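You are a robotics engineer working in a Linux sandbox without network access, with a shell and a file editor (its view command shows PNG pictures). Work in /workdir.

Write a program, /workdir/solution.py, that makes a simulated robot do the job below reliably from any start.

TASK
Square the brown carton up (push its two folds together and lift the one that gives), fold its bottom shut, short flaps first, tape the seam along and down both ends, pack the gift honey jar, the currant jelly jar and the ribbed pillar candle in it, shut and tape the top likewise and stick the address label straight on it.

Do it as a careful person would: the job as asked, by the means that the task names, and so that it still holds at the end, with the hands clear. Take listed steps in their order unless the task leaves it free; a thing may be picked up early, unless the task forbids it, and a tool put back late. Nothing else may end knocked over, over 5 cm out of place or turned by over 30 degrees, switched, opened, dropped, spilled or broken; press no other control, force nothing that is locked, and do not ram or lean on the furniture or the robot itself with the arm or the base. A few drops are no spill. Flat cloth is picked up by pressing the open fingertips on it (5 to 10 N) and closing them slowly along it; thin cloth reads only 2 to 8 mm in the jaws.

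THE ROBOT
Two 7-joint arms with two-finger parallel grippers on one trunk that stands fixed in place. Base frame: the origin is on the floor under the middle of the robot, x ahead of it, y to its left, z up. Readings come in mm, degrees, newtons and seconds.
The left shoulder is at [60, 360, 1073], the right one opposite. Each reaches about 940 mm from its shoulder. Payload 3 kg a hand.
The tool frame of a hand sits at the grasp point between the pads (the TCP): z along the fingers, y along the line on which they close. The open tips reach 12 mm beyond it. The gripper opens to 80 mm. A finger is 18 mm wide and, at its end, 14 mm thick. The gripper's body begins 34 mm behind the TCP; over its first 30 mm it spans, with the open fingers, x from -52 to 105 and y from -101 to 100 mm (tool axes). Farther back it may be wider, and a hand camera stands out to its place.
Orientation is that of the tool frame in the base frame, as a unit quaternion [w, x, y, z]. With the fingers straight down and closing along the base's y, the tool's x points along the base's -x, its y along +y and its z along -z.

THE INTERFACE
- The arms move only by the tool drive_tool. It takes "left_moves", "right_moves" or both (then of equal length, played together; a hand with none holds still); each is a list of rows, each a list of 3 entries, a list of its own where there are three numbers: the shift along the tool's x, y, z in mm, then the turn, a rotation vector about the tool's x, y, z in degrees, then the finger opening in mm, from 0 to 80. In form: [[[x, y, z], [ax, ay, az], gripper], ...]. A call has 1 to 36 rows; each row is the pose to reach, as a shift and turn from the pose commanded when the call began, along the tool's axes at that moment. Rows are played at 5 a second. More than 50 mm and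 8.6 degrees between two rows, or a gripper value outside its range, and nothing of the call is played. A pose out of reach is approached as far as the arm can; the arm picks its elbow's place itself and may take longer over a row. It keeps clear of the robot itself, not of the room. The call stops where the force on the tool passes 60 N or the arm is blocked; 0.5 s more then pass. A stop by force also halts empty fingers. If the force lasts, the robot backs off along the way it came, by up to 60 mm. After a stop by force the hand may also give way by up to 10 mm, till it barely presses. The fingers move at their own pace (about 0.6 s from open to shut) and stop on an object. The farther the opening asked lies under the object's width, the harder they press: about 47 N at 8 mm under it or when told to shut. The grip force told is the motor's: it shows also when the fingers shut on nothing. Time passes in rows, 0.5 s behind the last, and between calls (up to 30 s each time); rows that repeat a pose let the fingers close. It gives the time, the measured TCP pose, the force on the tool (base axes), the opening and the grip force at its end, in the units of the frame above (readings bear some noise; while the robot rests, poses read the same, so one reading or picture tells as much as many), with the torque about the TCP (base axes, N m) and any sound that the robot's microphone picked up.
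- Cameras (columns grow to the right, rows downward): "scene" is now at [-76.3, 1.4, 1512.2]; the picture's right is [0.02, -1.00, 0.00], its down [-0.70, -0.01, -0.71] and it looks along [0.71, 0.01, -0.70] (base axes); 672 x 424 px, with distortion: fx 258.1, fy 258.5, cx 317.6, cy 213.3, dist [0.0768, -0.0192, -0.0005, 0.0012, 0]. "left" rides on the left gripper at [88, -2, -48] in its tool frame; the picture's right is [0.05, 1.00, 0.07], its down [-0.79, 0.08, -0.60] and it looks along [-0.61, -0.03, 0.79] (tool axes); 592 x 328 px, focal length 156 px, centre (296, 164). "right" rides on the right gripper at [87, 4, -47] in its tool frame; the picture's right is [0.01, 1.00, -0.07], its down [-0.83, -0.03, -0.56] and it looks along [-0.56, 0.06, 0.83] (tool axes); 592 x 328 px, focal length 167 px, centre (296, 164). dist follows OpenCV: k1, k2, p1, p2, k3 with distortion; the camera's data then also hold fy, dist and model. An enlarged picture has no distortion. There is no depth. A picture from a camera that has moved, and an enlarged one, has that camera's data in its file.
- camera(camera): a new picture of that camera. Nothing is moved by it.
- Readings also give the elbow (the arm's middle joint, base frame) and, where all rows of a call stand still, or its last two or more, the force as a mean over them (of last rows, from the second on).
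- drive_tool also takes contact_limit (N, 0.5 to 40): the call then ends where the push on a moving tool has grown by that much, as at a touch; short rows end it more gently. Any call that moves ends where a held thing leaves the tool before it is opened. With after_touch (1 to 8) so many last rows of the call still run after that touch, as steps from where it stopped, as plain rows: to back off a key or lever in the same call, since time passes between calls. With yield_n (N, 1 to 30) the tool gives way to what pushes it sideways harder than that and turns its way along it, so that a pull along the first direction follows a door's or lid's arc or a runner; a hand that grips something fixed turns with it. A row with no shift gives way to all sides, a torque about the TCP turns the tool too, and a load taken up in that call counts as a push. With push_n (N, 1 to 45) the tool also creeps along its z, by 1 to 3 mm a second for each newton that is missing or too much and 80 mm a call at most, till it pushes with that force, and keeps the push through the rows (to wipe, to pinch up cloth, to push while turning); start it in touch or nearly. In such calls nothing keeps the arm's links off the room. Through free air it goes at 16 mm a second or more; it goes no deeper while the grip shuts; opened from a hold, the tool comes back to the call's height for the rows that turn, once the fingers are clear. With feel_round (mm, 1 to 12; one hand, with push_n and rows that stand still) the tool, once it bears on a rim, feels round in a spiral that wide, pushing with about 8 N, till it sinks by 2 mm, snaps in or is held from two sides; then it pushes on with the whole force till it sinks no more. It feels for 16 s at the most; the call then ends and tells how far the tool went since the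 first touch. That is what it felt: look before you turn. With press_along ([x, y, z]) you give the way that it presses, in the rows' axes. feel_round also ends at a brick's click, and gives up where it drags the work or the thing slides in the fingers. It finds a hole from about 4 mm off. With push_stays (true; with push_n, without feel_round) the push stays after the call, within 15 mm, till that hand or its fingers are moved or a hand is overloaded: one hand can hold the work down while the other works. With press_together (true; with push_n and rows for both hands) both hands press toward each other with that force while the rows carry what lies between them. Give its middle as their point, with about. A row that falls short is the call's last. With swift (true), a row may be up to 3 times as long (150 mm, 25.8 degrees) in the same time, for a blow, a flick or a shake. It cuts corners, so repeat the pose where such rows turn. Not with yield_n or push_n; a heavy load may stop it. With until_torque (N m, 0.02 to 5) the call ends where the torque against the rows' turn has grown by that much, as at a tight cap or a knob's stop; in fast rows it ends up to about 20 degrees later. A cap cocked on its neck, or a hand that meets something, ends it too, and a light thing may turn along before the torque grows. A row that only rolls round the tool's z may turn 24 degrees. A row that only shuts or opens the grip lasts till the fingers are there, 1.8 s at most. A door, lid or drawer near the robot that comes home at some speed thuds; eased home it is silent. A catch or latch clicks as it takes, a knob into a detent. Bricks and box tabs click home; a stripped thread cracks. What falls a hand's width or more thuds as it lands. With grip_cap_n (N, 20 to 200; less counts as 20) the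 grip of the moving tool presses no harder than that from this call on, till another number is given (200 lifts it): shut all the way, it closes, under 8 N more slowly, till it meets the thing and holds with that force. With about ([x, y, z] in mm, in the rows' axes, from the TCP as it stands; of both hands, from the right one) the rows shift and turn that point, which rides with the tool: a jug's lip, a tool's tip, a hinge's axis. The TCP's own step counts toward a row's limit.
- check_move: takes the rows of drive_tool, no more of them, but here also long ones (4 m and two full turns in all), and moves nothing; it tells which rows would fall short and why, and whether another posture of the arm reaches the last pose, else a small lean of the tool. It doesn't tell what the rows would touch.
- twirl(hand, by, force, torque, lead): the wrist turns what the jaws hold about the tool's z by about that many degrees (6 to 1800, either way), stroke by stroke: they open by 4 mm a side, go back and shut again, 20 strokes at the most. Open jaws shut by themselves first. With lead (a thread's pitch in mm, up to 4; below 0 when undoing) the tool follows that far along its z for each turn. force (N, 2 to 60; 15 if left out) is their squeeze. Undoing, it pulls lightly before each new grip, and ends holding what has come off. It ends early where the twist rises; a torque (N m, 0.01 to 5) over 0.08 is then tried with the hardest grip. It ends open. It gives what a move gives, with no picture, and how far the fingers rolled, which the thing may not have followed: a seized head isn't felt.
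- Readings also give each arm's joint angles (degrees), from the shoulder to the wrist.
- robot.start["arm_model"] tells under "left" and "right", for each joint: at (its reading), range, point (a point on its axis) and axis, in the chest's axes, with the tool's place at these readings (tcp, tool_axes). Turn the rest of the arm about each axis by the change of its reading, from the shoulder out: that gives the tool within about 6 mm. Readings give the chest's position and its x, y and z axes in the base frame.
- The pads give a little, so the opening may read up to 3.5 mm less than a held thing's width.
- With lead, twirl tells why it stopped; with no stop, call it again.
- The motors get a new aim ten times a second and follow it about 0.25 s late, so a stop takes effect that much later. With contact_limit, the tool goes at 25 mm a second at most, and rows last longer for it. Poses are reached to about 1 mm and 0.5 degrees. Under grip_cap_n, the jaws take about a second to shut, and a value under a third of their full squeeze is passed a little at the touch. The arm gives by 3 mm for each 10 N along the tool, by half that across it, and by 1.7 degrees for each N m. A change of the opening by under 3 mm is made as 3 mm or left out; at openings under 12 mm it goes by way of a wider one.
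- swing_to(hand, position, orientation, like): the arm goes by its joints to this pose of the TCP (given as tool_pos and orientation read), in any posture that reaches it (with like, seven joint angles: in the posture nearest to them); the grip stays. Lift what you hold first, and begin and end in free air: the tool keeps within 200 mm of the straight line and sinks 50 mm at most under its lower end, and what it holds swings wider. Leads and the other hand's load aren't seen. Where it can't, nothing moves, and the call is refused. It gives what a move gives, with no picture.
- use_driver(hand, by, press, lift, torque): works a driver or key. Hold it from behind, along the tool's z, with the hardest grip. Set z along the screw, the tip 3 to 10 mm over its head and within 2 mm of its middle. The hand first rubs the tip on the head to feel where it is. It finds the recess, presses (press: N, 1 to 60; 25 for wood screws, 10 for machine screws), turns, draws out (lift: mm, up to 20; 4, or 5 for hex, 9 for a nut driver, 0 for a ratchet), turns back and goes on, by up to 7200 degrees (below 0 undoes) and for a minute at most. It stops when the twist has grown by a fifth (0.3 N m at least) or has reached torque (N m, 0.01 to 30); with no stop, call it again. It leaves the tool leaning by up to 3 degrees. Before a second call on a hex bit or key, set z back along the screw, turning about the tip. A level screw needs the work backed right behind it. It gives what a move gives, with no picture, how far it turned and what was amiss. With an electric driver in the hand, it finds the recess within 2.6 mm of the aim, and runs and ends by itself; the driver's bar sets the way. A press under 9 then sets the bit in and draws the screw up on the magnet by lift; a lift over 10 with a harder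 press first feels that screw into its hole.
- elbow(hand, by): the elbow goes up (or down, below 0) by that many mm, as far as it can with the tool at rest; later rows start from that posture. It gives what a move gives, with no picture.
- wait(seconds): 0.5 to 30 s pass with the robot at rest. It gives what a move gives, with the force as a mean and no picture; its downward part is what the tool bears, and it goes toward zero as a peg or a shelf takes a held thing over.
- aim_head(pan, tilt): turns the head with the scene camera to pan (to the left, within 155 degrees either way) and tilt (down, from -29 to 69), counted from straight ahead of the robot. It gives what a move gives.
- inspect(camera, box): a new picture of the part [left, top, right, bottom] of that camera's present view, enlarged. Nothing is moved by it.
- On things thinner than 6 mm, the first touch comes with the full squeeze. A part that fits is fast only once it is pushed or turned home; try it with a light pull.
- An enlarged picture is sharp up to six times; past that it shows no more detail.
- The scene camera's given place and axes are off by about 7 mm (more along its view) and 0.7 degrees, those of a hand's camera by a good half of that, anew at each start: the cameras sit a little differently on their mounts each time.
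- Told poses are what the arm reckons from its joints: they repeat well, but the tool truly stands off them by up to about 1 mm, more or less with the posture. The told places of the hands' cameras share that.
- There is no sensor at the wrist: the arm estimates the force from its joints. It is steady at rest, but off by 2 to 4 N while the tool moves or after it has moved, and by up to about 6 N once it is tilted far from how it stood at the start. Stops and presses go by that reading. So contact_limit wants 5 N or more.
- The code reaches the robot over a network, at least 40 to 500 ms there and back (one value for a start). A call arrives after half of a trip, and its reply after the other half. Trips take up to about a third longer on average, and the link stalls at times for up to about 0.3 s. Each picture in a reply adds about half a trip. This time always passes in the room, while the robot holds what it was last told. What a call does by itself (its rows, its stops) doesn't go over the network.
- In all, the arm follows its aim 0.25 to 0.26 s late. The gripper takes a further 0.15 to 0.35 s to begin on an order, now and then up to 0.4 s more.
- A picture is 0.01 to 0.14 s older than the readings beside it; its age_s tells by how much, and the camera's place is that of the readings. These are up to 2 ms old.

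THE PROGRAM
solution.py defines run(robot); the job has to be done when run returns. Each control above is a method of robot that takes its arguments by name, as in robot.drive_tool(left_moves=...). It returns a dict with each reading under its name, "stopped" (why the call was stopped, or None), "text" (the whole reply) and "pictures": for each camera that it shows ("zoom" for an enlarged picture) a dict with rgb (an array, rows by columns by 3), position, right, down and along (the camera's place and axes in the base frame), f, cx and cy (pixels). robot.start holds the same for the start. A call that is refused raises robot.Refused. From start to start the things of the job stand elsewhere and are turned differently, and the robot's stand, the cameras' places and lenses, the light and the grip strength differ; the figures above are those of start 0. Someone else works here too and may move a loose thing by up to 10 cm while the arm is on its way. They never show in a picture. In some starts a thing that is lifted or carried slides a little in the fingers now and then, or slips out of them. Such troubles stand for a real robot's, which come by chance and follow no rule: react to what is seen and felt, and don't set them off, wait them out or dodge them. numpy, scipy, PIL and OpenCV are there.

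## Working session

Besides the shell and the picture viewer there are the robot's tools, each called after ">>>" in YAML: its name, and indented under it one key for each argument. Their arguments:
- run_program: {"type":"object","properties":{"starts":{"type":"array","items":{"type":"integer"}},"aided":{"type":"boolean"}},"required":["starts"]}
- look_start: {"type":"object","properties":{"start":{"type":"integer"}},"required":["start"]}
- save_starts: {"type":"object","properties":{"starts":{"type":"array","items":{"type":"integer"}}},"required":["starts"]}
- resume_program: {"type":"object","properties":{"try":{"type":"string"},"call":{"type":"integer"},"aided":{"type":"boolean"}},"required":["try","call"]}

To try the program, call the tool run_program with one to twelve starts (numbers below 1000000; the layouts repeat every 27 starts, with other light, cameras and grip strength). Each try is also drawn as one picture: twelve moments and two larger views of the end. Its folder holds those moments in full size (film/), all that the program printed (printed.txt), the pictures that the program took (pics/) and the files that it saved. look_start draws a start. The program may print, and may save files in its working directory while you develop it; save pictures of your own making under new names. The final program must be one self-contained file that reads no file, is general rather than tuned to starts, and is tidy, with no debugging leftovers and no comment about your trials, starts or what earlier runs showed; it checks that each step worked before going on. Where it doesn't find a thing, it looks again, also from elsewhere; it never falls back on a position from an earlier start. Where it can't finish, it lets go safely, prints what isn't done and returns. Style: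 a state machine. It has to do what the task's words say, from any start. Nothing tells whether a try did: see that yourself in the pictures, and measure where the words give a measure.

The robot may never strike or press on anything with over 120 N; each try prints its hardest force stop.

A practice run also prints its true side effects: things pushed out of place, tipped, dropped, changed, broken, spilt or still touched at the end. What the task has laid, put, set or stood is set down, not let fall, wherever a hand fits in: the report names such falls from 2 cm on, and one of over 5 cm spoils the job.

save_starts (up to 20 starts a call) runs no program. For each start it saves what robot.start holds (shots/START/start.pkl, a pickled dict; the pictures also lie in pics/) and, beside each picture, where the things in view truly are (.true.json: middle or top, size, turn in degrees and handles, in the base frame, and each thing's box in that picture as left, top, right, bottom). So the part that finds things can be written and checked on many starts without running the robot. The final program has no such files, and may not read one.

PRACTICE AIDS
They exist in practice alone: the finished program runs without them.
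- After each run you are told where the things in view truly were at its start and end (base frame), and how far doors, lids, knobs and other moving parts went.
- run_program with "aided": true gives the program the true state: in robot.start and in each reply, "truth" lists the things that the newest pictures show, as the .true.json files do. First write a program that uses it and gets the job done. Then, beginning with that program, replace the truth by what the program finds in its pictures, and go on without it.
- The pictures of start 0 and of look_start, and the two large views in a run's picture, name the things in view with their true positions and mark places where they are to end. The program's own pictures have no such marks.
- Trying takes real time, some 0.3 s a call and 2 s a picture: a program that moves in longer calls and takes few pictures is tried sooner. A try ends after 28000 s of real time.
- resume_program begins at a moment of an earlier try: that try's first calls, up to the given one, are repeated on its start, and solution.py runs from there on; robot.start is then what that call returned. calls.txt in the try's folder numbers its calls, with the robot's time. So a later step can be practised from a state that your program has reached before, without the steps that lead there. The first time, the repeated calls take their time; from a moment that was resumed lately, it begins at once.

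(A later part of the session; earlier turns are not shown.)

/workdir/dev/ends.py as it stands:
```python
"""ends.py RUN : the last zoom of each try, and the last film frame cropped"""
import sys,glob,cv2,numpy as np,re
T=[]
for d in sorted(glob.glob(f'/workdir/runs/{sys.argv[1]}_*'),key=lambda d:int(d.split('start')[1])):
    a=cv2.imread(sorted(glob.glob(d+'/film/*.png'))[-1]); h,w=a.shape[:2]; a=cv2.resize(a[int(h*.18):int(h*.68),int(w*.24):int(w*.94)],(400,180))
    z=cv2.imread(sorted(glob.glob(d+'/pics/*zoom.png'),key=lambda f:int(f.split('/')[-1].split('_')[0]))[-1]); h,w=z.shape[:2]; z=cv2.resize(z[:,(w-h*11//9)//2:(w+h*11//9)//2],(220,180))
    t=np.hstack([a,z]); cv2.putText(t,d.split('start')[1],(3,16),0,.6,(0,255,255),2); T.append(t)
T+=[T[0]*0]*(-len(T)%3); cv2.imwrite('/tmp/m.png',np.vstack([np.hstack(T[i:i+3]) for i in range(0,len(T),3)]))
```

View /tmp/m.png

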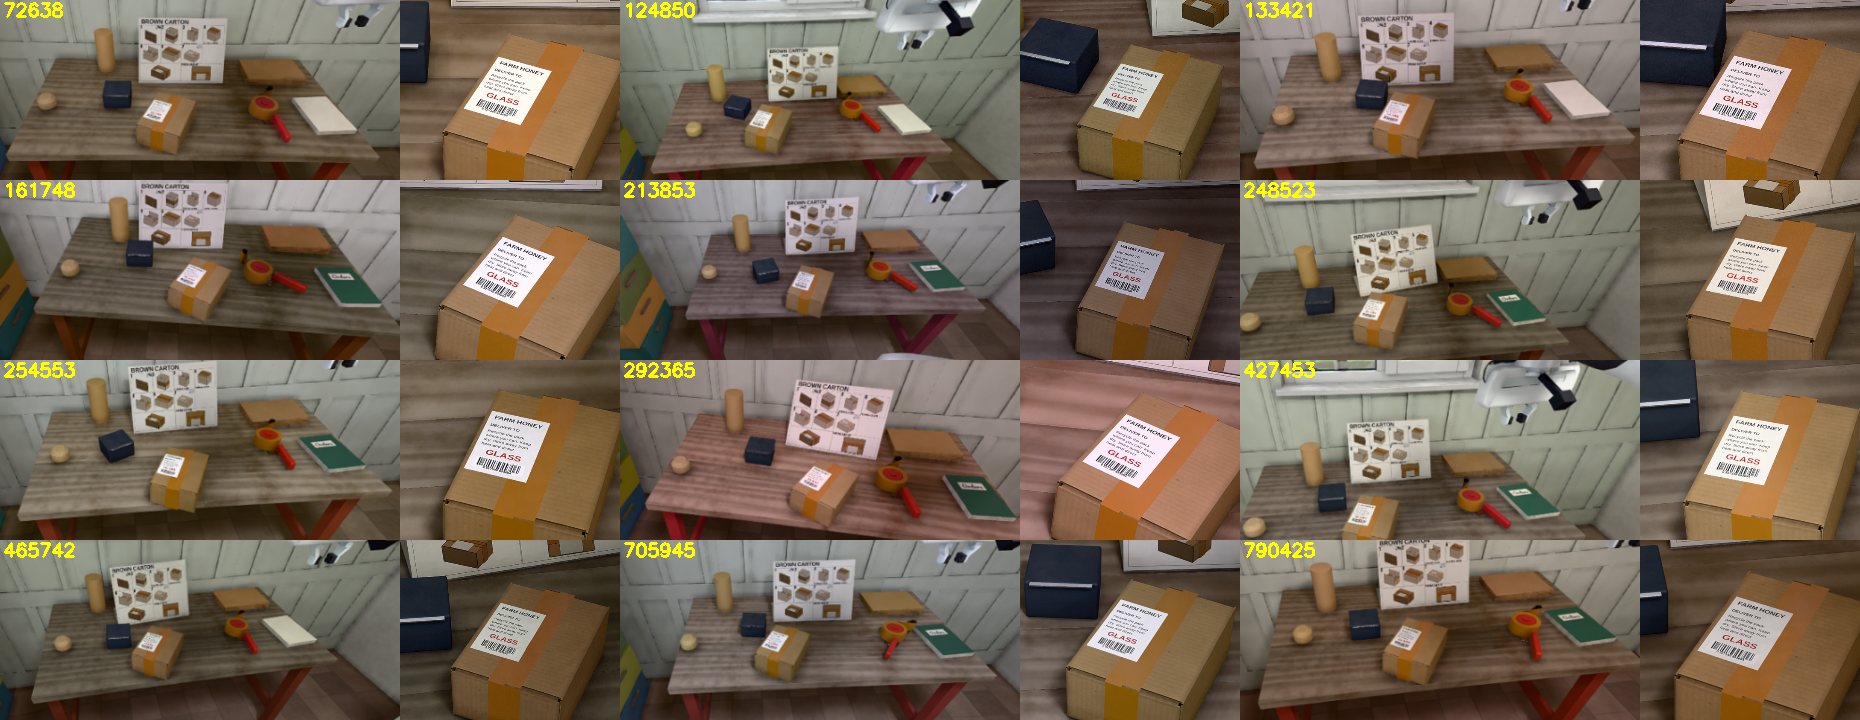

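>>> run_program:
  starts: [747677,71642,167124,651835,555963,720963,155520,356975,29608,436970,75840,790447]

```text
start 747677: the program ran to its end; ended at 1294 s after 576 calls; force stops 0; side effects: none; picture: runs/141_start747677/film.png
truly, at the start (base frame, mm): brown carton middle [696.0, -221.0, 748.0], turned -71.0 degrees; gift honey jar middle [787.0, 144.0, 781.0], turned 169.0 degrees; brown carton inside top [656.0, -235.0, 830.0], turned -71.0 degrees; currant jelly jar middle [650.0, 179.0, 781.0], turned -1.0 degrees; ribbed pillar candle middle [661.0, -42.0, 776.0], turned -127.0 degrees; address label middle [818.0, 25.0, 822.0], turned -94.0 degrees; brown carton front bottom flap middle [612.0, -251.0, 748.0], turned to 0.0 degrees (shut 90.0, open 0.0); brown carton left bottom flap middle [606.0, -221.0, 755.0], turned to 0.0 degrees (shut 90.0, open 0.0); brown carton back bottom flap middle [664.0, -402.0, 758.0], turned to 0.0 degrees (shut 90.0, open 0.0); brown carton left wall middle [686.0, -193.0, 755.0], turned to 2.0 degrees (shut 90.0, open 0.0); brown carton back wall middle [748.0, -372.0, 758.0], turned to 178.0 degrees (shut 90.0, open 0.0); brown carton left top flap middle [766.0, -165.0, 755.0], turned to 0.0 degrees (shut 90.0, open 0.0); brown carton front top flap middle [780.0, -192.0, 748.0], turned to 0.0 degrees (shut 90.0, open 0.0); brown carton back top flap middle [832.0, -343.0, 758.0], turned to 0.0 degrees (shut 90.0, open 0.0); parcel string ball middle [762.0, 296.0, 777.0], turned -113.0 degrees; red tape gun middle [770.0, -557.0, 775.0], turned 24.0 degrees
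truly, at the end (base frame, mm): brown carton middle [710.0, -81.0, 796.0], turned -29.0 degrees; gift honey jar middle [708.0, -183.0, 789.0], turned -13.0 degrees; brown carton inside top [670.0, -152.0, 754.0], turned -29.0 degrees; currant jelly jar middle [627.0, -139.0, 789.0], turned -3.0 degrees; ribbed pillar candle middle [690.0, -122.0, 780.0], turned 50.0 degrees; address label middle [682.0, -116.0, 846.0], turned -120.0 degrees
truly, parts that move: brown carton front bottom flap turns from 90 (shut) to 0 (open) degrees: 0 at the start, -134.9 to 90.3 on the way, 90 at the end; brown carton left bottom flap turns from 90 (shut) to 0 (open) degrees: 0 at the start, -1 to 116.3 on the way, 89.7 at the end; brown carton back bottom flap turns from 90 (shut) to 0 (open) degrees: 0 at the start, -5.3 to 90.3 on the way, 90 at the end; brown carton left wall turns from 90 (shut) to 0 (open) degrees: 2 at the start, 2 to 135 on the way, 88.1 at the end; brown carton back wall turns from 90 (shut) to 0 (open) degrees: 178 at the start, 45 to 178 on the way, 91.9 at the end; brown carton left top flap turns from 90 (shut) to 0 (open) degrees: 0 at the start, -40.7 to 101 on the way, 89.9 at the end; brown carton front top flap turns from 90 (shut) to 0 (open) degrees: 0 at the start, -98.5 to 90.3 on the way, 90.2 at the end; brown carton back top flap turns from 90 (shut) to 0 (open) degrees: 0 at the start, -131.5 to 90.3 on the way, 90.1 at the end
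The parcel is ready.

start 71642: the program ran to its end; ended at 1268 s after 597 calls; force stops 0; side effects: none; picture: runs/141_start71642/film.png
truly, at the start (base frame, mm): brown carton middle [670.0, -159.0, 732.0], turned -75.0 degrees; gift honey jar middle [650.0, 47.0, 765.0], turned 156.0 degrees; brown carton inside top [629.0, -169.0, 814.0], turned -75.0 degrees; currant jelly jar middle [648.0, 228.0, 765.0], turned 170.0 degrees; ribbed pillar candle middle [624.0, 122.0, 760.0], turned 68.0 degrees; address label middle [855.0, 105.0, 806.0], turned -114.0 degrees; brown carton back bottom flap middle [625.0, -336.0, 742.0], turned to 0.0 degrees (shut 90.0, open 0.0); brown carton front bottom flap middle [584.0, -181.0, 732.0], turned to 0.0 degrees (shut 90.0, open 0.0); brown carton left bottom flap middle [580.0, -151.0, 739.0], turned to 0.0 degrees (shut 90.0, open 0.0); brown carton back wall middle [711.0, -313.0, 742.0], turned to 178.0 degrees (shut 90.0, open 0.0); brown carton left wall middle [662.0, -130.0, 739.0], turned to 2.0 degrees (shut 90.0, open 0.0); brown carton back top flap middle [796.0, -291.0, 742.0], turned to 0.0 degrees (shut 90.0, open 0.0); brown carton left top flap middle [745.0, -108.0, 739.0], turned to 0.0 degrees (shut 90.0, open 0.0); brown carton front top flap middle [756.0, -136.0, 732.0], turned to 0.0 degrees (shut 90.0, open 0.0); parcel string ball middle [716.0, 402.0, 760.0], turned -100.0 degrees; label feeder middle [879.0, 94.0, 768.0], turned -114.0 degrees
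truly, at the end (base frame, mm): brown carton middle [714.0, -80.0, 780.0], turned -30.0 degrees; gift honey jar middle [709.0, -181.0, 772.0], turned -22.0 degrees; brown carton inside top [673.0, -151.0, 738.0], turned -30.0 degrees; currant jelly jar middle [631.0, -134.0, 772.0], turned 168.0 degrees; ribbed pillar candle middle [694.0, -119.0, 764.0], turned 68.0 degrees; address label middle [686.0, -114.0, 830.0], turned -120.0 degrees
truly, parts that move: brown carton back bottom flap turns from 90 (shut) to 0 (open) degrees: 0 at the start, -6 to 90.3 on the way, 90 at the end; brown carton front bottom flap turns from 90 (shut) to 0 (open) degrees: 0 at the start, -133.7 to 90.3 on the way, 90 at the end; brown carton left bottom flap turns from 90 (shut) to 0 (open) degrees: 0 at the start, -0.3 to 118.2 on the way, 89.7 at the end; brown carton back wall turns from 90 (shut) to 0 (open) degrees: 178 at the start, 45 to 178 on the way, 91.3 at the end; brown carton left wall turns from 90 (shut) to 0 (open) degrees: 2 at the start, 2 to 135 on the way, 88.6 at the end; brown carton back top flap turns from 90 (shut) to 0 (open) degrees: 0 at the start, -130.7 to 90.3 on the way, 90.1 at the end; brown carton left top flap turns from 90 (shut) to 0 (open) degrees: 0 at the start, -41.2 to 101 on the way, 89.9 at the end; brown carton front top flap turns from 90 (shut) to 0 (open) degrees: 0 at the start, -99.6 to 90.3 on the way, 90.2 at the end
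Trouble in pack: stopped in row 4 (left hand): the held thing left the tool; the commanded pose is now the measured one
The parcel is ready.

start 167124: the program ran to its end; ended at 1239 s after 552 calls; force stops 0; side effects: none; picture: runs/141_start167124/film.png
truly, at the start (base frame, mm): gift honey jar middle [772.0, 226.0, 765.0], turned -15.0 degrees; brown carton inside top [673.0, -140.0, 814.0], turned -96.0 degrees; currant jelly jar middle [609.0, 273.0, 765.0], turned 168.0 degrees; ribbed pillar candle middle [601.0, 74.0, 760.0], turned 159.0 degrees; address label middle [840.0, 91.0, 806.0], turned -100.0 degrees; brown carton back bottom flap middle [610.0, -295.0, 742.0], turned to 0.0 degrees (shut 90.0, open 0.0); brown carton front bottom flap middle [626.0, -136.0, 732.0], turned to 0.0 degrees (shut 90.0, open 0.0); brown carton left bottom flap middle [633.0, -106.0, 739.0], turned to 0.0 degrees (shut 90.0, open 0.0); brown carton right bottom flap middle [611.0, -325.0, 735.0], turned to -0.0 degrees (shut 90.0, open 0.0); brown carton back wall middle [699.0, -304.0, 742.0], turned to 178.0 degrees (shut 90.0, open 0.0); brown carton left wall middle [718.0, -115.0, 739.0], turned to 2.0 degrees (shut 90.0, open 0.0); brown carton back top flap middle [787.0, -313.0, 742.0], turned to 0.0 degrees (shut 90.0, open 0.0); brown carton front top flap middle [803.0, -154.0, 732.0], turned to 0.0 degrees (shut 90.0, open 0.0); brown carton left top flap middle [802.0, -123.0, 739.0], turned to 0.0 degrees (shut 90.0, open 0.0); parcel string ball middle [671.0, 352.0, 761.0], turned -121.0 degrees
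truly, at the end (base frame, mm): brown carton middle [713.0, -80.0, 780.0], turned -30.0 degrees; gift honey jar middle [710.0, -180.0, 773.0], turned 160.0 degrees; brown carton inside top [673.0, -151.0, 738.0], turned -30.0 degrees; currant jelly jar middle [630.0, -137.0, 773.0], turned 163.0 degrees; ribbed pillar candle middle [693.0, -120.0, 764.0], turned 156.0 degrees; address label middle [689.0, -116.0, 830.0], turned -119.0 degrees
truly, parts that move: brown carton back bottom flap turns from 90 (shut) to 0 (open) degrees: 0 at the start, -5.1 to 90.3 on the way, 90 at the end; brown carton front bottom flap turns from 90 (shut) to 0 (open) degrees: 0 at the start, -135.7 to 90.3 on the way, 90 at the end; brown carton left bottom flap turns from 90 (shut) to 0 (open) degrees: 0 at the start, -1.2 to 116.4 on the way, 89.7 at the end; brown carton right bottom flap turns from 90 (shut) to 0 (open) degrees: -0 at the start, -0 to 112.5 on the way, 89.7 at the end; brown carton back wall turns from 90 (shut) to 0 (open) degrees: 178 at the start, 45 to 178 on the way, 91.6 at the end; brown carton left wall turns from 90 (shut) to 0 (open) degrees: 2 at the start, 2 to 135 on the way, 88.4 at the end; brown carton back top flap turns from 90 (shut) to 0 (open) degrees: 0 at the start, -134.6 to 90.3 on the way, 90.1 at the end; brown carton front top flap turns from 90 (shut) to 0 (open) degrees: 0 at the start, -98.5 to 90.3 on the way, 90.2 at the end
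The parcel is ready.

start 651835: the program ran to its end; ended at 1254 s after 606 calls; force stops 0; side effects: none; picture: runs/141_start651835/film.png
truly, at the start (base frame, mm): brown carton middle [719.0, -215.0, 745.0], turned -92.0 degrees; gift honey jar middle [610.0, 0.0, 779.0], turned -150.0 degrees; brown carton inside top [677.0, -214.0, 827.0], turned -92.0 degrees; currant jelly jar middle [874.0, 180.0, 779.0], turned -144.0 degrees; ribbed pillar candle middle [697.0, 44.0, 774.0], turned -92.0 degrees; address label middle [831.0, 14.0, 819.0], turned -125.0 degrees; brown carton back bottom flap middle [626.0, -372.0, 755.0], turned to 0.0 degrees (shut 90.0, open 0.0); parcel string ball middle [766.0, 198.0, 774.0], turned -38.0 degrees; brown carton front bottom flap middle [630.0, -212.0, 745.0], turned to 0.0 degrees (shut 90.0, open 0.0); brown carton left bottom flap middle [635.0, -182.0, 752.0], turned to 0.0 degrees (shut 90.0, open 0.0); brown carton back wall middle [715.0, -375.0, 755.0], turned to 178.0 degrees (shut 90.0, open 0.0); brown carton left wall middle [720.0, -185.0, 752.0], turned to 2.0 degrees (shut 90.0, open 0.0); label feeder middle [852.0, -1.0, 781.0], turned -125.0 degrees; brown carton back top flap middle [804.0, -377.0, 755.0], turned to 0.0 degrees (shut 90.0, open 0.0); brown carton front top flap middle [808.0, -217.0, 745.0], turned to 0.0 degrees (shut 90.0, open 0.0); brown carton left top flap middle [805.0, -187.0, 752.0], turned to 0.0 degrees (shut 90.0, open 0.0)
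truly, at the end (base frame, mm): brown carton middle [711.0, -81.0, 794.0], turned -30.0 degrees; gift honey jar middle [713.0, -184.0, 786.0], turned -151.0 degrees; brown carton inside top [670.0, -152.0, 751.0], turned -30.0 degrees; currant jelly jar middle [631.0, -139.0, 786.0], turned 125.0 degrees; ribbed pillar candle middle [693.0, -121.0, 777.0], turned 88.0 degrees; address label middle [682.0, -114.0, 844.0], turned -120.0 degrees
truly, parts that move: brown carton back bottom flap turns from 90 (shut) to 0 (open) degrees: 0 at the start, -6.2 to 90.3 on the way, 90 at the end; brown carton front bottom flap turns from 90 (shut) to 0 (open) degrees: 0 at the start, -135.7 to 90.3 on the way, 90 at the end; brown carton left bottom flap turns from 90 (shut) to 0 (open) degrees: 0 at the start, -0.2 to 113.7 on the way, 89.7 at the end; brown carton back wall turns from 90 (shut) to 0 (open) degrees: 178 at the start, 45 to 178 on the way, 91.9 at the end; brown carton left wall turns from 90 (shut) to 0 (open) degrees: 2 at the start, 2 to 135 on the way, 88.1 at the end; brown carton back top flap turns from 90 (shut) to 0 (open) degrees: 0 at the start, -129.6 to 90.3 on the way, 90.1 at the end; brown carton front top flap turns from 90 (shut) to 0 (open) degrees: 0 at the start, -100.7 to 90.3 on the way, 90.2 at the end; brown carton left top flap turns from 90 (shut) to 0 (open) degrees: 0 at the start, -41.4 to 101 on the way, 89.9 at the end
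The parcel is ready.

start 555963: the program ran to its end; ended at 1558 s after 657 calls; force stops 0; side effects: none; picture: runs/141_start555963/film.png
truly, at the start (base frame, mm): brown carton middle [717.0, -391.0, 748.0], turned -71.0 degrees; gift honey jar middle [776.0, 47.0, 782.0], turned 165.0 degrees; brown carton inside top [677.0, -405.0, 830.0], turned -71.0 degrees; currant jelly jar middle [683.0, 3.0, 782.0], turned 177.0 degrees; ribbed pillar candle middle [695.0, -139.0, 777.0], turned 160.0 degrees; address label middle [871.0, -102.0, 822.0], turned -94.0 degrees; brown carton left bottom flap middle [626.0, -390.0, 755.0], turned to 0.0 degrees (shut 90.0, open 0.0); brown carton front bottom flap middle [633.0, -420.0, 748.0], turned to 0.0 degrees (shut 90.0, open 0.0); parcel string ball middle [876.0, 200.0, 777.0], turned -80.0 degrees; brown carton left wall middle [707.0, -363.0, 755.0], turned to 2.0 degrees (shut 90.0, open 0.0); label feeder middle [897.0, -104.0, 784.0], turned -94.0 degrees; brown carton back bottom flap middle [685.0, -571.0, 758.0], turned to 0.0 degrees (shut 90.0, open 0.0); brown carton left top flap middle [787.0, -335.0, 755.0], turned to 0.0 degrees (shut 90.0, open 0.0); brown carton front top flap middle [801.0, -362.0, 748.0], turned to 0.0 degrees (shut 90.0, open 0.0); brown carton back wall middle [769.0, -542.0, 758.0], turned to 178.0 degrees (shut 90.0, open 0.0)
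truly, at the end (base frame, mm): brown carton middle [687.0, -164.0, 797.0], turned -30.0 degrees; gift honey jar middle [603.0, -220.0, 789.0], turned -165.0 degrees; brown carton inside top [645.0, -235.0, 754.0], turned -30.0 degrees; currant jelly jar middle [682.0, -266.0, 789.0], turned -15.0 degrees; ribbed pillar candle middle [667.0, -203.0, 780.0], turned -168.0 degrees; address label middle [661.0, -200.0, 847.0], turned -120.0 degrees
truly, parts that move: brown carton left bottom flap turns from 90 (shut) to 0 (open) degrees: 0 at the start, -0.5 to 115.4 on the way, 89.7 at the end; brown carton front bottom flap turns from 90 (shut) to 0 (open) degrees: 0 at the start, -134.9 to 90.3 on the way, 90 at the end; brown carton left wall turns from 90 (shut) to 0 (open) degrees: 2 at the start, 2 to 135 on the way, 88.5 at the end; brown carton back bottom flap turns from 90 (shut) to 0 (open) degrees: 0 at the start, -4.4 to 90.3 on the way, 90 at the end; brown carton left top flap turns from 90 (shut) to 0 (open) degrees: 0 at the start, -22.2 to 101 on the way, 89.9 at the end; brown carton front top flap turns from 90 (shut) to 0 (open) degrees: 0 at the start, -98.1 to 90.3 on the way, 90.2 at the end; brown carton back wall turns from 90 (shut) to 0 (open) degrees: 178 at the start, 45 to 178 on the way, 91.5 at the end; brown carton back top flap turns from 90 (shut) to 0 (open) degrees: 0 at the start, -134.9 to 90.3 on the way, 90.1 at the end
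The parcel is ready.

start 720963: the program ran to its end; ended at 1510 s after 639 calls; force stops 0; side effects: none; picture: runs/141_start720963/film.png
truly, at the start (base frame, mm): brown carton middle [688.0, -39.0, 732.0], turned -86.0 degrees; gift honey jar middle [807.0, 313.0, 765.0], turned -30.0 degrees; brown carton inside top [646.0, -42.0, 814.0], turned -86.0 degrees; currant jelly jar middle [709.0, 159.0, 765.0], turned -72.0 degrees; ribbed pillar candle middle [638.0, 315.0, 760.0], turned -141.0 degrees; address label middle [903.0, 125.0, 805.0], turned -94.0 degrees; brown carton back bottom flap middle [611.0, -205.0, 741.0], turned to 0.0 degrees (shut 90.0, open 0.0); brown carton front bottom flap middle [599.0, -45.0, 732.0], turned to 0.0 degrees (shut 90.0, open 0.0); brown carton left bottom flap middle [601.0, -15.0, 739.0], turned to 0.0 degrees (shut 90.0, open 0.0); brown carton right bottom flap middle [617.0, -235.0, 735.0], turned to -0.0 degrees (shut 90.0, open 0.0); brown carton back wall middle [699.0, -198.0, 741.0], turned to 178.0 degrees (shut 90.0, open 0.0); brown carton left wall middle [686.0, -9.0, 739.0], turned to 2.0 degrees (shut 90.0, open 0.0); brown carton back top flap middle [788.0, -192.0, 741.0], turned to 0.0 degrees (shut 90.0, open 0.0); brown carton front top flap middle [776.0, -32.0, 732.0], turned to 0.0 degrees (shut 90.0, open 0.0); brown carton left top flap middle [770.0, -3.0, 739.0], turned to 0.0 degrees (shut 90.0, open 0.0); parcel string ball middle [789.0, 449.0, 760.0], turned -117.0 degrees
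truly, at the end (base frame, mm): brown carton middle [730.0, -80.0, 780.0], turned -30.0 degrees; gift honey jar middle [729.0, -179.0, 772.0], turned 148.0 degrees; brown carton inside top [689.0, -150.0, 738.0], turned -30.0 degrees; currant jelly jar middle [646.0, -138.0, 772.0], turned -75.0 degrees; ribbed pillar candle middle [713.0, -115.0, 764.0], turned -55.0 degrees; address label middle [705.0, -116.0, 830.0], turned -120.0 degrees
truly, parts that move: brown carton back bottom flap turns from 90 (shut) to 0 (open) degrees: 0 at the start, -5.4 to 90.3 on the way, 90 at the end; brown carton front bottom flap turns from 90 (shut) to 0 (open) degrees: 0 at the start, -134.4 to 90.3 on the way, 90 at the end; brown carton left bottom flap turns from 90 (shut) to 0 (open) degrees: 0 at the start, -0.1 to 116 on the way, 89.7 at the end; brown carton right bottom flap turns from 90 (shut) to 0 (open) degrees: -0 at the start, -0 to 111.9 on the way, 89.7 at the end; brown carton back wall turns from 90 (shut) to 0 (open) degrees: 178 at the start, 45 to 178 on the way, 91.5 at the end; brown carton left wall turns from 90 (shut) to 0 (open) degrees: 2 at the start, 2 to 135 on the way, 88.5 at the end; brown carton back top flap turns from 90 (shut) to 0 (open) degrees: 0 at the start, -132.5 to 90.3 on the way, 90.1 at the end; brown carton front top flap turns from 90 (shut) to 0 (open) degrees: 0 at the start, -99.4 to 90.3 on the way, 90.2 at the end
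The parcel is ready.

start 155520: the program ran to its end; ended at 1486 s after 595 calls; force stops 0; side effects: none; picture: runs/141_start155520/film.png
truly, at the start (base frame, mm): gift honey jar middle [678.0, 147.0, 778.0], turned 37.0 degrees; brown carton inside top [730.0, -211.0, 826.0], turned -96.0 degrees; currant jelly jar middle [652.0, -59.0, 778.0], turned 50.0 degrees; ribbed pillar candle middle [758.0, 200.0, 773.0], turned -77.0 degrees; address label middle [835.0, 16.0, 818.0], turned -85.0 degrees; brown carton back bottom flap middle [666.0, -365.0, 754.0], turned to 0.0 degrees (shut 90.0, open 0.0); brown carton right bottom flap middle [667.0, -395.0, 747.0], turned to -0.0 degrees (shut 90.0, open 0.0); brown carton back wall middle [755.0, -374.0, 754.0], turned to 178.0 degrees (shut 90.0, open 0.0); brown carton front bottom flap middle [683.0, -206.0, 745.0], turned to 0.0 degrees (shut 90.0, open 0.0); parcel string ball middle [819.0, 265.0, 773.0], turned -55.0 degrees; brown carton left bottom flap middle [691.0, -176.0, 751.0], turned to 0.0 degrees (shut 90.0, open 0.0); label feeder middle [861.0, 18.0, 780.0], turned -85.0 degrees; brown carton left wall middle [775.0, -185.0, 751.0], turned to 2.0 degrees (shut 90.0, open 0.0); brown carton back top flap middle [843.0, -384.0, 754.0], turned to 0.0 degrees (shut 90.0, open 0.0)
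truly, at the end (base frame, mm): brown carton middle [720.0, -97.0, 793.0], turned -30.0 degrees; gift honey jar middle [640.0, -152.0, 785.0], turned -56.0 degrees; brown carton inside top [680.0, -168.0, 751.0], turned -30.0 degrees; currant jelly jar middle [720.0, -196.0, 785.0], turned 48.0 degrees; ribbed pillar candle middle [700.0, -133.0, 776.0], turned -79.0 degrees; address label middle [698.0, -135.0, 843.0], turned -120.0 degrees
truly, parts that move: brown carton back bottom flap turns from 90 (shut) to 0 (open) degrees: 0 at the start, -2.9 to 90.3 on the way, 90 at the end; brown carton right bottom flap turns from 90 (shut) to 0 (open) degrees: -0 at the start, -0 to 113.1 on the way, 89.7 at the end; brown carton back wall turns from 90 (shut) to 0 (open) degrees: 178 at the start, 45 to 178 on the way, 91.8 at the end; brown carton front bottom flap turns from 90 (shut) to 0 (open) degrees: 0 at the start, -134.3 to 90.3 on the way, 90 at the end; brown carton left bottom flap turns from 90 (shut) to 0 (open) degrees: 0 at the start, -0.3 to 120.7 on the way, 89.7 at the end; brown carton left wall turns from 90 (shut) to 0 (open) degrees: 2 at the start, 2 to 135 on the way, 88.2 at the end; brown carton back top flap turns from 90 (shut) to 0 (open) degrees: 0 at the start, -133.8 to 90.3 on the way, 90.1 at the end; brown carton left top flap turns from 90 (shut) to 0 (open) degrees: 0 at the start, -42.2 to 101 on the way, 89.9 at the end
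Trouble in pack: a hand met something in its way
The parcel is ready.

start 356975: the program ran to its end; ended at 643 s after 336 calls; force stops 0; side effects: parcel gun on the floor; picture: runs/141_start356975/film.png
truly, at the start (base frame, mm): gift honey jar middle [812.0, 178.0, 784.0], turned 29.0 degrees; brown carton inside top [691.0, -146.0, 832.0], turned -109.0 degrees; currant jelly jar middle [626.0, 36.0, 784.0], turned -145.0 degrees; ribbed pillar candle middle [718.0, 15.0, 779.0], turned 138.0 degrees; address label middle [864.0, 39.0, 824.0], turned -96.0 degrees; brown carton back bottom flap middle [594.0, -281.0, 760.0], turned to 0.0 degrees (shut 90.0, open 0.0); brown carton right bottom flap middle [587.0, -311.0, 753.0], turned to -0.0 degrees (shut 90.0, open 0.0); brown carton back wall middle [678.0, -310.0, 760.0], turned to 178.0 degrees (shut 90.0, open 0.0); brown carton front bottom flap middle [646.0, -130.0, 750.0], turned to 0.0 degrees (shut 90.0, open 0.0); brown carton left bottom flap middle [660.0, -103.0, 757.0], turned to 0.0 degrees (shut 90.0, open 0.0); brown carton left wall middle [740.0, -131.0, 757.0], turned to 2.0 degrees (shut 90.0, open 0.0); brown carton back top flap middle [761.0, -340.0, 760.0], turned to 0.0 degrees (shut 90.0, open 0.0); brown carton left top flap middle [820.0, -159.0, 757.0], turned to 0.0 degrees (shut 90.0, open 0.0); label feeder middle [889.0, 37.0, 786.0], turned -96.0 degrees
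truly, at the end (base frame, mm): brown carton middle [648.0, -215.0, 878.0], turned -24.0 degrees; gift honey jar middle [812.0, 178.0, 784.0], turned 29.0 degrees; brown carton inside top [682.0, -140.0, 920.0], turned -24.0 degrees; currant jelly jar middle [638.0, 163.0, 784.0], turned -145.0 degrees; ribbed pillar candle middle [722.0, 161.0, 779.0], turned 138.0 degrees; address label middle [864.0, 39.0, 824.0], turned -96.0 degrees
truly, parts that move: brown carton back bottom flap turns from 90 (shut) to 0 (open) degrees: 0 at the start, -5.8 to 90.3 on the way, 90.3 at the end; brown carton right bottom flap turns from 90 (shut) to 0 (open) degrees: -0 at the start, -0 to 113.2 on the way, 90 at the end; brown carton back wall turns from 90 (shut) to 0 (open) degrees: 178 at the start, 45 to 178 on the way, 92.4 at the end; brown carton front bottom flap turns from 90 (shut) to 0 (open) degrees: 0 at the start, -135.7 to 90.3 on the way, 90.3 at the end; brown carton left bottom flap turns from 90 (shut) to 0 (open) degrees: 0 at the start, -1.3 to 112.4 on the way, 90 at the end; brown carton left wall turns from 90 (shut) to 0 (open) degrees: 2 at the start, 2 to 135 on the way, 87.6 at the end; brown carton back top flap turns from 90 (shut) to 0 (open) degrees: 0 at the start, -1.2 to 2.6 on the way, 0.4 at the end; brown carton left top flap turns from 90 (shut) to 0 (open) degrees: 0 at the start, 0 to 0.1 on the way, 0.1 at the end
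Trouble in tape: stopped in row 6 (right hand): the held thing left the tool; the commanded pose is now the measured one
Trouble in tip_gun: the tape gun is not to be seen
Trouble in tip_gun: the tape gun is not to be seen
Trouble in tip_gun: the tape gun is not to be seen
Not done: taping its bottom, packing, taping its top, labelling

start 29608: the program ran to its end; ended at 1344 s after 653 calls; force stops 0; side effects: none; picture: runs/141_start29608/film.png
truly, at the start (base frame, mm): gift honey jar middle [879.0, 52.0, 783.0], turned -95.0 degrees; brown carton inside top [694.0, -212.0, 832.0], turned -116.0 degrees; currant jelly jar middle [790.0, 117.0, 783.0], turned 24.0 degrees; ribbed pillar candle middle [643.0, 31.0, 778.0], turned 88.0 degrees; address label middle [853.0, -47.0, 823.0], turned -97.0 degrees; brown carton back bottom flap middle [582.0, -335.0, 759.0], turned to 0.0 degrees (shut 90.0, open 0.0); brown carton back wall middle [661.0, -374.0, 759.0], turned to 178.0 degrees (shut 90.0, open 0.0); brown carton right bottom flap middle [572.0, -364.0, 753.0], turned to -0.0 degrees (shut 90.0, open 0.0); brown carton front bottom flap middle [652.0, -192.0, 750.0], turned to 0.0 degrees (shut 90.0, open 0.0); brown carton left bottom flap middle [669.0, -166.0, 757.0], turned to 0.0 degrees (shut 90.0, open 0.0); parcel string ball middle [777.0, 263.0, 778.0], turned -141.0 degrees; brown carton back top flap middle [741.0, -414.0, 759.0], turned to 0.0 degrees (shut 90.0, open 0.0); brown carton left wall middle [745.0, -204.0, 757.0], turned to 2.0 degrees (shut 90.0, open 0.0); brown carton front top flap middle [812.0, -270.0, 750.0], turned to 0.0 degrees (shut 90.0, open 0.0); brown carton left top flap middle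 [822.0, -241.0, 757.0], turned to 0.0 degrees (shut 90.0, open 0.0)
truly, at the end (base frame, mm): brown carton middle [696.0, -114.0, 798.0], turned -29.0 degrees; gift honey jar middle [617.0, -160.0, 790.0], turned -54.0 degrees; brown carton inside top [656.0, -186.0, 756.0], turned -29.0 degrees; currant jelly jar middle [692.0, -213.0, 790.0], turned -164.0 degrees; ribbed pillar candle middle [676.0, -154.0, 782.0], turned 81.0 degrees; address label middle [669.0, -149.0, 848.0], turned -118.0 degrees
truly, parts that move: brown carton back bottom flap turns from 90 (shut) to 0 (open) degrees: 0 at the start, -5.8 to 90.3 on the way, 90 at the end; brown carton back wall turns from 90 (shut) to 0 (open) degrees: 178 at the start, 45 to 178 on the way, 91.9 at the end; brown carton right bottom flap turns from 90 (shut) to 0 (open) degrees: -0 at the start, -0 to 113.8 on the way, 89.7 at the end; brown carton front bottom flap turns from 90 (shut) to 0 (open) degrees: 0 at the start, -134 to 90.3 on the way, 90 at the end; brown carton left bottom flap turns from 90 (shut) to 0 (open) degrees: 0 at the start, -0.9 to 112.9 on the way, 89.7 at the end; brown carton back top flap turns from 90 (shut) to 0 (open) degrees: 0 at the start, -134.9 to 90.3 on the way, 90.1 at the end; brown carton left wall turns from 90 (shut) to 0 (open) degrees: 2 at the start, 2 to 135 on the way, 88.1 at the end; brown carton front top flap turns from 90 (shut) to 0 (open) degrees: 0 at the start, -98.1 to 90.3 on the way, 90.2 at the end
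The parcel is ready.

start 436970: the program ran to its end; ended at 1309 s after 587 calls; force stops 0; side effects: none; picture: runs/141_start436970/film.png
truly, at the start (base frame, mm): brown carton middle [696.0, -253.0, 751.0], turned -98.0 degrees; gift honey jar middle [735.0, -84.0, 784.0], turned 71.0 degrees; brown carton inside top [654.0, -247.0, 833.0], turned -98.0 degrees; currant jelly jar middle [754.0, 133.0, 784.0], turned 48.0 degrees; ribbed pillar candle middle [701.0, 3.0, 779.0], turned 50.0 degrees; address label middle [849.0, 10.0, 825.0], turned -117.0 degrees; parcel string ball middle [737.0, 223.0, 779.0], turned -70.0 degrees; brown carton back bottom flap middle [585.0, -399.0, 761.0], turned to 0.0 degrees (shut 90.0, open 0.0); brown carton front bottom flap middle [608.0, -241.0, 751.0], turned to 0.0 degrees (shut 90.0, open 0.0); brown carton left bottom flap middle [616.0, -211.0, 758.0], turned to 0.0 degrees (shut 90.0, open 0.0); brown carton right bottom flap middle [584.0, -429.0, 754.0], turned to -0.0 degrees (shut 90.0, open 0.0); label feeder middle [872.0, -2.0, 787.0], turned -117.0 degrees; brown carton back wall middle [673.0, -412.0, 761.0], turned to 178.0 degrees (shut 90.0, open 0.0); brown carton left wall middle [700.0, -224.0, 758.0], turned to 2.0 degrees (shut 90.0, open 0.0)
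truly, at the end (base frame, mm): brown carton middle [712.0, -82.0, 799.0], turned -30.0 degrees; gift honey jar middle [706.0, -192.0, 791.0], turned 112.0 degrees; brown carton inside top [671.0, -153.0, 757.0], turned -30.0 degrees; currant jelly jar middle [627.0, -139.0, 791.0], turned 43.0 degrees; ribbed pillar candle middle [692.0, -121.0, 783.0], turned 49.0 degrees; address label middle [691.0, -120.0, 849.0], turned -120.0 degrees
truly, parts that move: brown carton back bottom flap turns from 90 (shut) to 0 (open) degrees: 0 at the start, -5.4 to 90.3 on the way, 90 at the end; brown carton front bottom flap turns from 90 (shut) to 0 (open) degrees: 0 at the start, -134.7 to 90.3 on the way, 90 at the end; brown carton left bottom flap turns from 90 (shut) to 0 (open) degrees: 0 at the start, -0.4 to 113.5 on the way, 89.7 at the end; brown carton right bottom flap turns from 90 (shut) to 0 (open) degrees: -0 at the start, -0 to 113.7 on the way, 89.7 at the end; brown carton back wall turns from 90 (shut) to 0 (open) degrees: 178 at the start, 45 to 178 on the way, 91.4 at the end; brown carton left wall turns from 90 (shut) to 0 (open) degrees: 2 at the start, 2 to 135 on the way, 88.6 at the end; brown carton left top flap turns from 90 (shut) to 0 (open) degrees: 0 at the start, -40.8 to 101 on the way, 89.9 at the end; brown carton front top flap turns from 90 (shut) to 0 (open) degrees: 0 at the start, -99.7 to 90.3 on the way, 90.2 at the end
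The parcel is ready.

start 75840: the program ran to its end; ended at 1305 s after 612 calls; force stops 0; side effects: none; picture: runs/141_start75840/film.png
truly, at the start (base frame, mm): gift honey jar middle [647.0, -104.0, 776.0], turned 111.0 degrees; brown carton inside top [617.0, -266.0, 824.0], turned -84.0 degrees; currant jelly jar middle [735.0, 127.0, 776.0], turned -146.0 degrees; ribbed pillar candle middle [731.0, -111.0, 771.0], turned 93.0 degrees; address label middle [877.0, -29.0, 816.0], turned -68.0 degrees; brown carton left bottom flap middle [571.0, -240.0, 749.0], turned to 0.0 degrees (shut 90.0, open 0.0); brown carton front bottom flap middle [570.0, -270.0, 743.0], turned to 0.0 degrees (shut 90.0, open 0.0); brown carton back bottom flap middle [586.0, -429.0, 752.0], turned to 0.0 degrees (shut 90.0, open 0.0); brown carton left wall middle [656.0, -231.0, 749.0], turned to 2.0 degrees (shut 90.0, open 0.0); brown carton back wall middle [674.0, -421.0, 752.0], turned to 178.0 degrees (shut 90.0, open 0.0); brown carton left top flap middle [740.0, -223.0, 749.0], turned to 0.0 degrees (shut 90.0, open 0.0); brown carton front top flap middle [747.0, -253.0, 743.0], turned to 0.0 degrees (shut 90.0, open 0.0); parcel string ball middle [898.0, 224.0, 771.0], turned -59.0 degrees; brown carton back top flap middle [763.0, -412.0, 752.0], turned to 0.0 degrees (shut 90.0, open 0.0)
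truly, at the end (base frame, mm): brown carton middle [688.0, -180.0, 791.0], turned -30.0 degrees; gift honey jar middle [688.0, -282.0, 783.0], turned 110.0 degrees; brown carton inside top [648.0, -251.0, 749.0], turned -30.0 degrees; currant jelly jar middle [606.0, -235.0, 783.0], turned -148.0 degrees; ribbed pillar candle middle [668.0, -220.0, 774.0], turned 94.0 degrees; address label middle [666.0, -217.0, 841.0], turned -119.0 degrees
truly, parts that move: brown carton left bottom flap turns from 90 (shut) to 0 (open) degrees: 0 at the start, -0.7 to 116.6 on the way, 89.7 at the end; brown carton front bottom flap turns from 90 (shut) to 0 (open) degrees: 0 at the start, -135.7 to 90.3 on the way, 90 at the end; brown carton back bottom flap turns from 90 (shut) to 0 (open) degrees: 0 at the start, -5.8 to 90.3 on the way, 90 at the end; brown carton left wall turns from 90 (shut) to 0 (open) degrees: 2 at the start, 2 to 135 on the way, 88.3 at the end; brown carton back wall turns from 90 (shut) to 0 (open) degrees: 178 at the start, 45 to 178 on the way, 91.7 at the end; brown carton left top flap turns from 90 (shut) to 0 (open) degrees: 0 at the start, -41.7 to 101 on the way, 89.9 at the end; brown carton front top flap turns from 90 (shut) to 0 (open) degrees: 0 at the start, -100 to 90.3 on the way, 90.2 at the end; brown carton back top flap turns from 90 (shut) to 0 (open) degrees: 0 at the start, -132.5 to 90.3 on the way, 90.1 at the end
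Trouble in pack: stopped in row 4 (left hand): the held thing left the tool; the commanded pose is now the measured one
The parcel is ready.

start 790447: the program ran to its end; ended at 1427 s after 645 calls; force stops 0; side effects: none; picture: runs/141_start790447/film.png
truly, at the start (base frame, mm): brown carton middle [626.0, -334.0, 740.0], turned -107.0 degrees; gift honey jar middle [644.0, -137.0, 773.0], turned -84.0 degrees; brown carton inside top [586.0, -322.0, 822.0], turned -107.0 degrees; currant jelly jar middle [698.0, 76.0, 773.0], turned 51.0 degrees; ribbed pillar candle middle [610.0, 29.0, 768.0], turned 146.0 degrees; address label middle [808.0, -72.0, 814.0], turned -93.0 degrees; label feeder middle [834.0, -73.0, 776.0], turned -93.0 degrees; parcel string ball middle [829.0, 190.0, 768.0], turned -129.0 degrees; brown carton back bottom flap middle [496.0, -462.0, 750.0], turned to 0.0 degrees (shut 90.0, open 0.0); brown carton front bottom flap middle [541.0, -309.0, 740.0], turned to 0.0 degrees (shut 90.0, open 0.0); brown carton right bottom flap middle [491.0, -492.0, 743.0], turned to -0.0 degrees (shut 90.0, open 0.0); brown carton left bottom flap middle [554.0, -281.0, 747.0], turned to 0.0 degrees (shut 90.0, open 0.0); brown carton back wall middle [581.0, -487.0, 750.0], turned to 178.0 degrees (shut 90.0, open 0.0); brown carton left wall middle [635.0, -305.0, 747.0], turned to 2.0 degrees (shut 90.0, open 0.0); brown carton back top flap middle [666.0, -513.0, 750.0], turned to 0.0 degrees (shut 90.0, open 0.0); brown carton left top flap middle [716.0, -329.0, 747.0], turned to 0.0 degrees (shut 90.0, open 0.0)
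truly, at the end (base frame, mm): brown carton middle [691.0, -164.0, 788.0], turned -29.0 degrees; gift honey jar middle [694.0, -263.0, 780.0], turned 95.0 degrees; brown carton inside top [652.0, -235.0, 746.0], turned -29.0 degrees; currant jelly jar middle [607.0, -221.0, 780.0], turned 49.0 degrees; ribbed pillar candle middle [672.0, -202.0, 772.0], turned 144.0 degrees; address label middle [665.0, -199.0, 838.0], turned -119.0 degrees
truly, parts that move: brown carton back bottom flap turns from 90 (shut) to 0 (open) degrees: 0 at the start, -5.7 to 90.3 on the way, 90 at the end; brown carton front bottom flap turns from 90 (shut) to 0 (open) degrees: 0 at the start, -133.2 to 90.3 on the way, 90 at the end; brown carton right bottom flap turns from 90 (shut) to 0 (open) degrees: -0 at the start, -0 to 116.4 on the way, 89.7 at the end; brown carton left bottom flap turns from 90 (shut) to 0 (open) degrees: 0 at the start, -0.6 to 118.7 on the way, 89.7 at the end; brown carton back wall turns from 90 (shut) to 0 (open) degrees: 178 at the start, 45 to 178 on the way, 91.4 at the end; brown carton left wall turns from 90 (shut) to 0 (open) degrees: 2 at the start, 2 to 135 on the way, 88.6 at the end; brown carton back top flap turns from 90 (shut) to 0 (open) degrees: 0 at the start, -130.9 to 90.3 on the way, 90.1 at the end; brown carton left top flap turns from 90 (shut) to 0 (open) degrees: 0 at the start, -41.8 to 101 on the way, 89.9 at the end
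The parcel is ready.
```

```bash
cd /workdir/dev; python ends.py 141; cp /tmp/m.png /tmp/ends141.png; tail -45 ../runs/141_start356975/calls.txt | cut -c1-220; ls ../runs/141_start356975/ ../runs/141_start356975/film; ls ../runs/141_start356975/pics | tail -30
```

```text
292 583.8 s drive_tool
293 585.6 s drive_tool
294 587.4 s drive_tool
295 589.4 s drive_tool
296 590.9 s wait
297 592.9 s drive_tool
298 593.7 s drive_tool
299 595.1 s drive_tool
300 598.3 s swing_to
301 600.3 s drive_tool
302 602.4 s drive_tool
303 605.6 s swing_to
304 605.7 s inspect
305 607.9 s drive_tool
306 608.0 s inspect
307 610.6 s drive_tool
308 610.7 s inspect
309 613.7 s drive_tool
310 613.8 s inspect
311 615.7 s drive_tool
312 617.3 s wait
313 618.1 s drive_tool
314 618.9 s drive_tool
315 619.0 s inspect
316 621.2 s drive_tool
317 621.3 s inspect
318 623.1 s drive_tool
319 623.2 s inspect
320 625.5 s drive_tool
321 625.6 s inspect
322 627.5 s drive_tool
323 629.1 s wait
324 629.9 s drive_tool
325 630.7 s drive_tool
326 630.8 s inspect
327 633.0 s drive_tool
328 633.1 s inspect
329 634.9 s drive_tool
330 635.0 s inspect
331 637.3 s drive_tool
332 637.4 s inspect
333 639.3 s drive_tool
334 640.9 s wait
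335 641.7 s drive_tool
336 642.5 s drive_tool
../runs/141_start356975/:
calls.txt
film
film.png
pics
printed.txt
solution.py

../runs/141_start356975/film:
00_0s.png
01_36s.png
02_68s.png
03_98s.png
04_125s.png
05_167s.png
06_219s.png
07_272s.png
08_339s.png
09_421s.png
10_529s.png
11_643s.png
286_zoom.json
286_zoom.png
287_zoom.json
287_zoom.png
292_zoom.json
292_zoom.png
346_zoom.json
346_zoom.png
348_zoom.json
348_zoom.png
350_zoom.json
350_zoom.png
352_zoom.json
352_zoom.png
358_zoom.json
358_zoom.png
360_zoom.json
360_zoom.png
362_zoom.json
362_zoom.png
364_zoom.json
364_zoom.png
369_zoom.json
369_zoom.png
371_zoom.json
371_zoom.png
373_zoom.json
373_zoom.png
375_zoom.json
375_zoom.png
```

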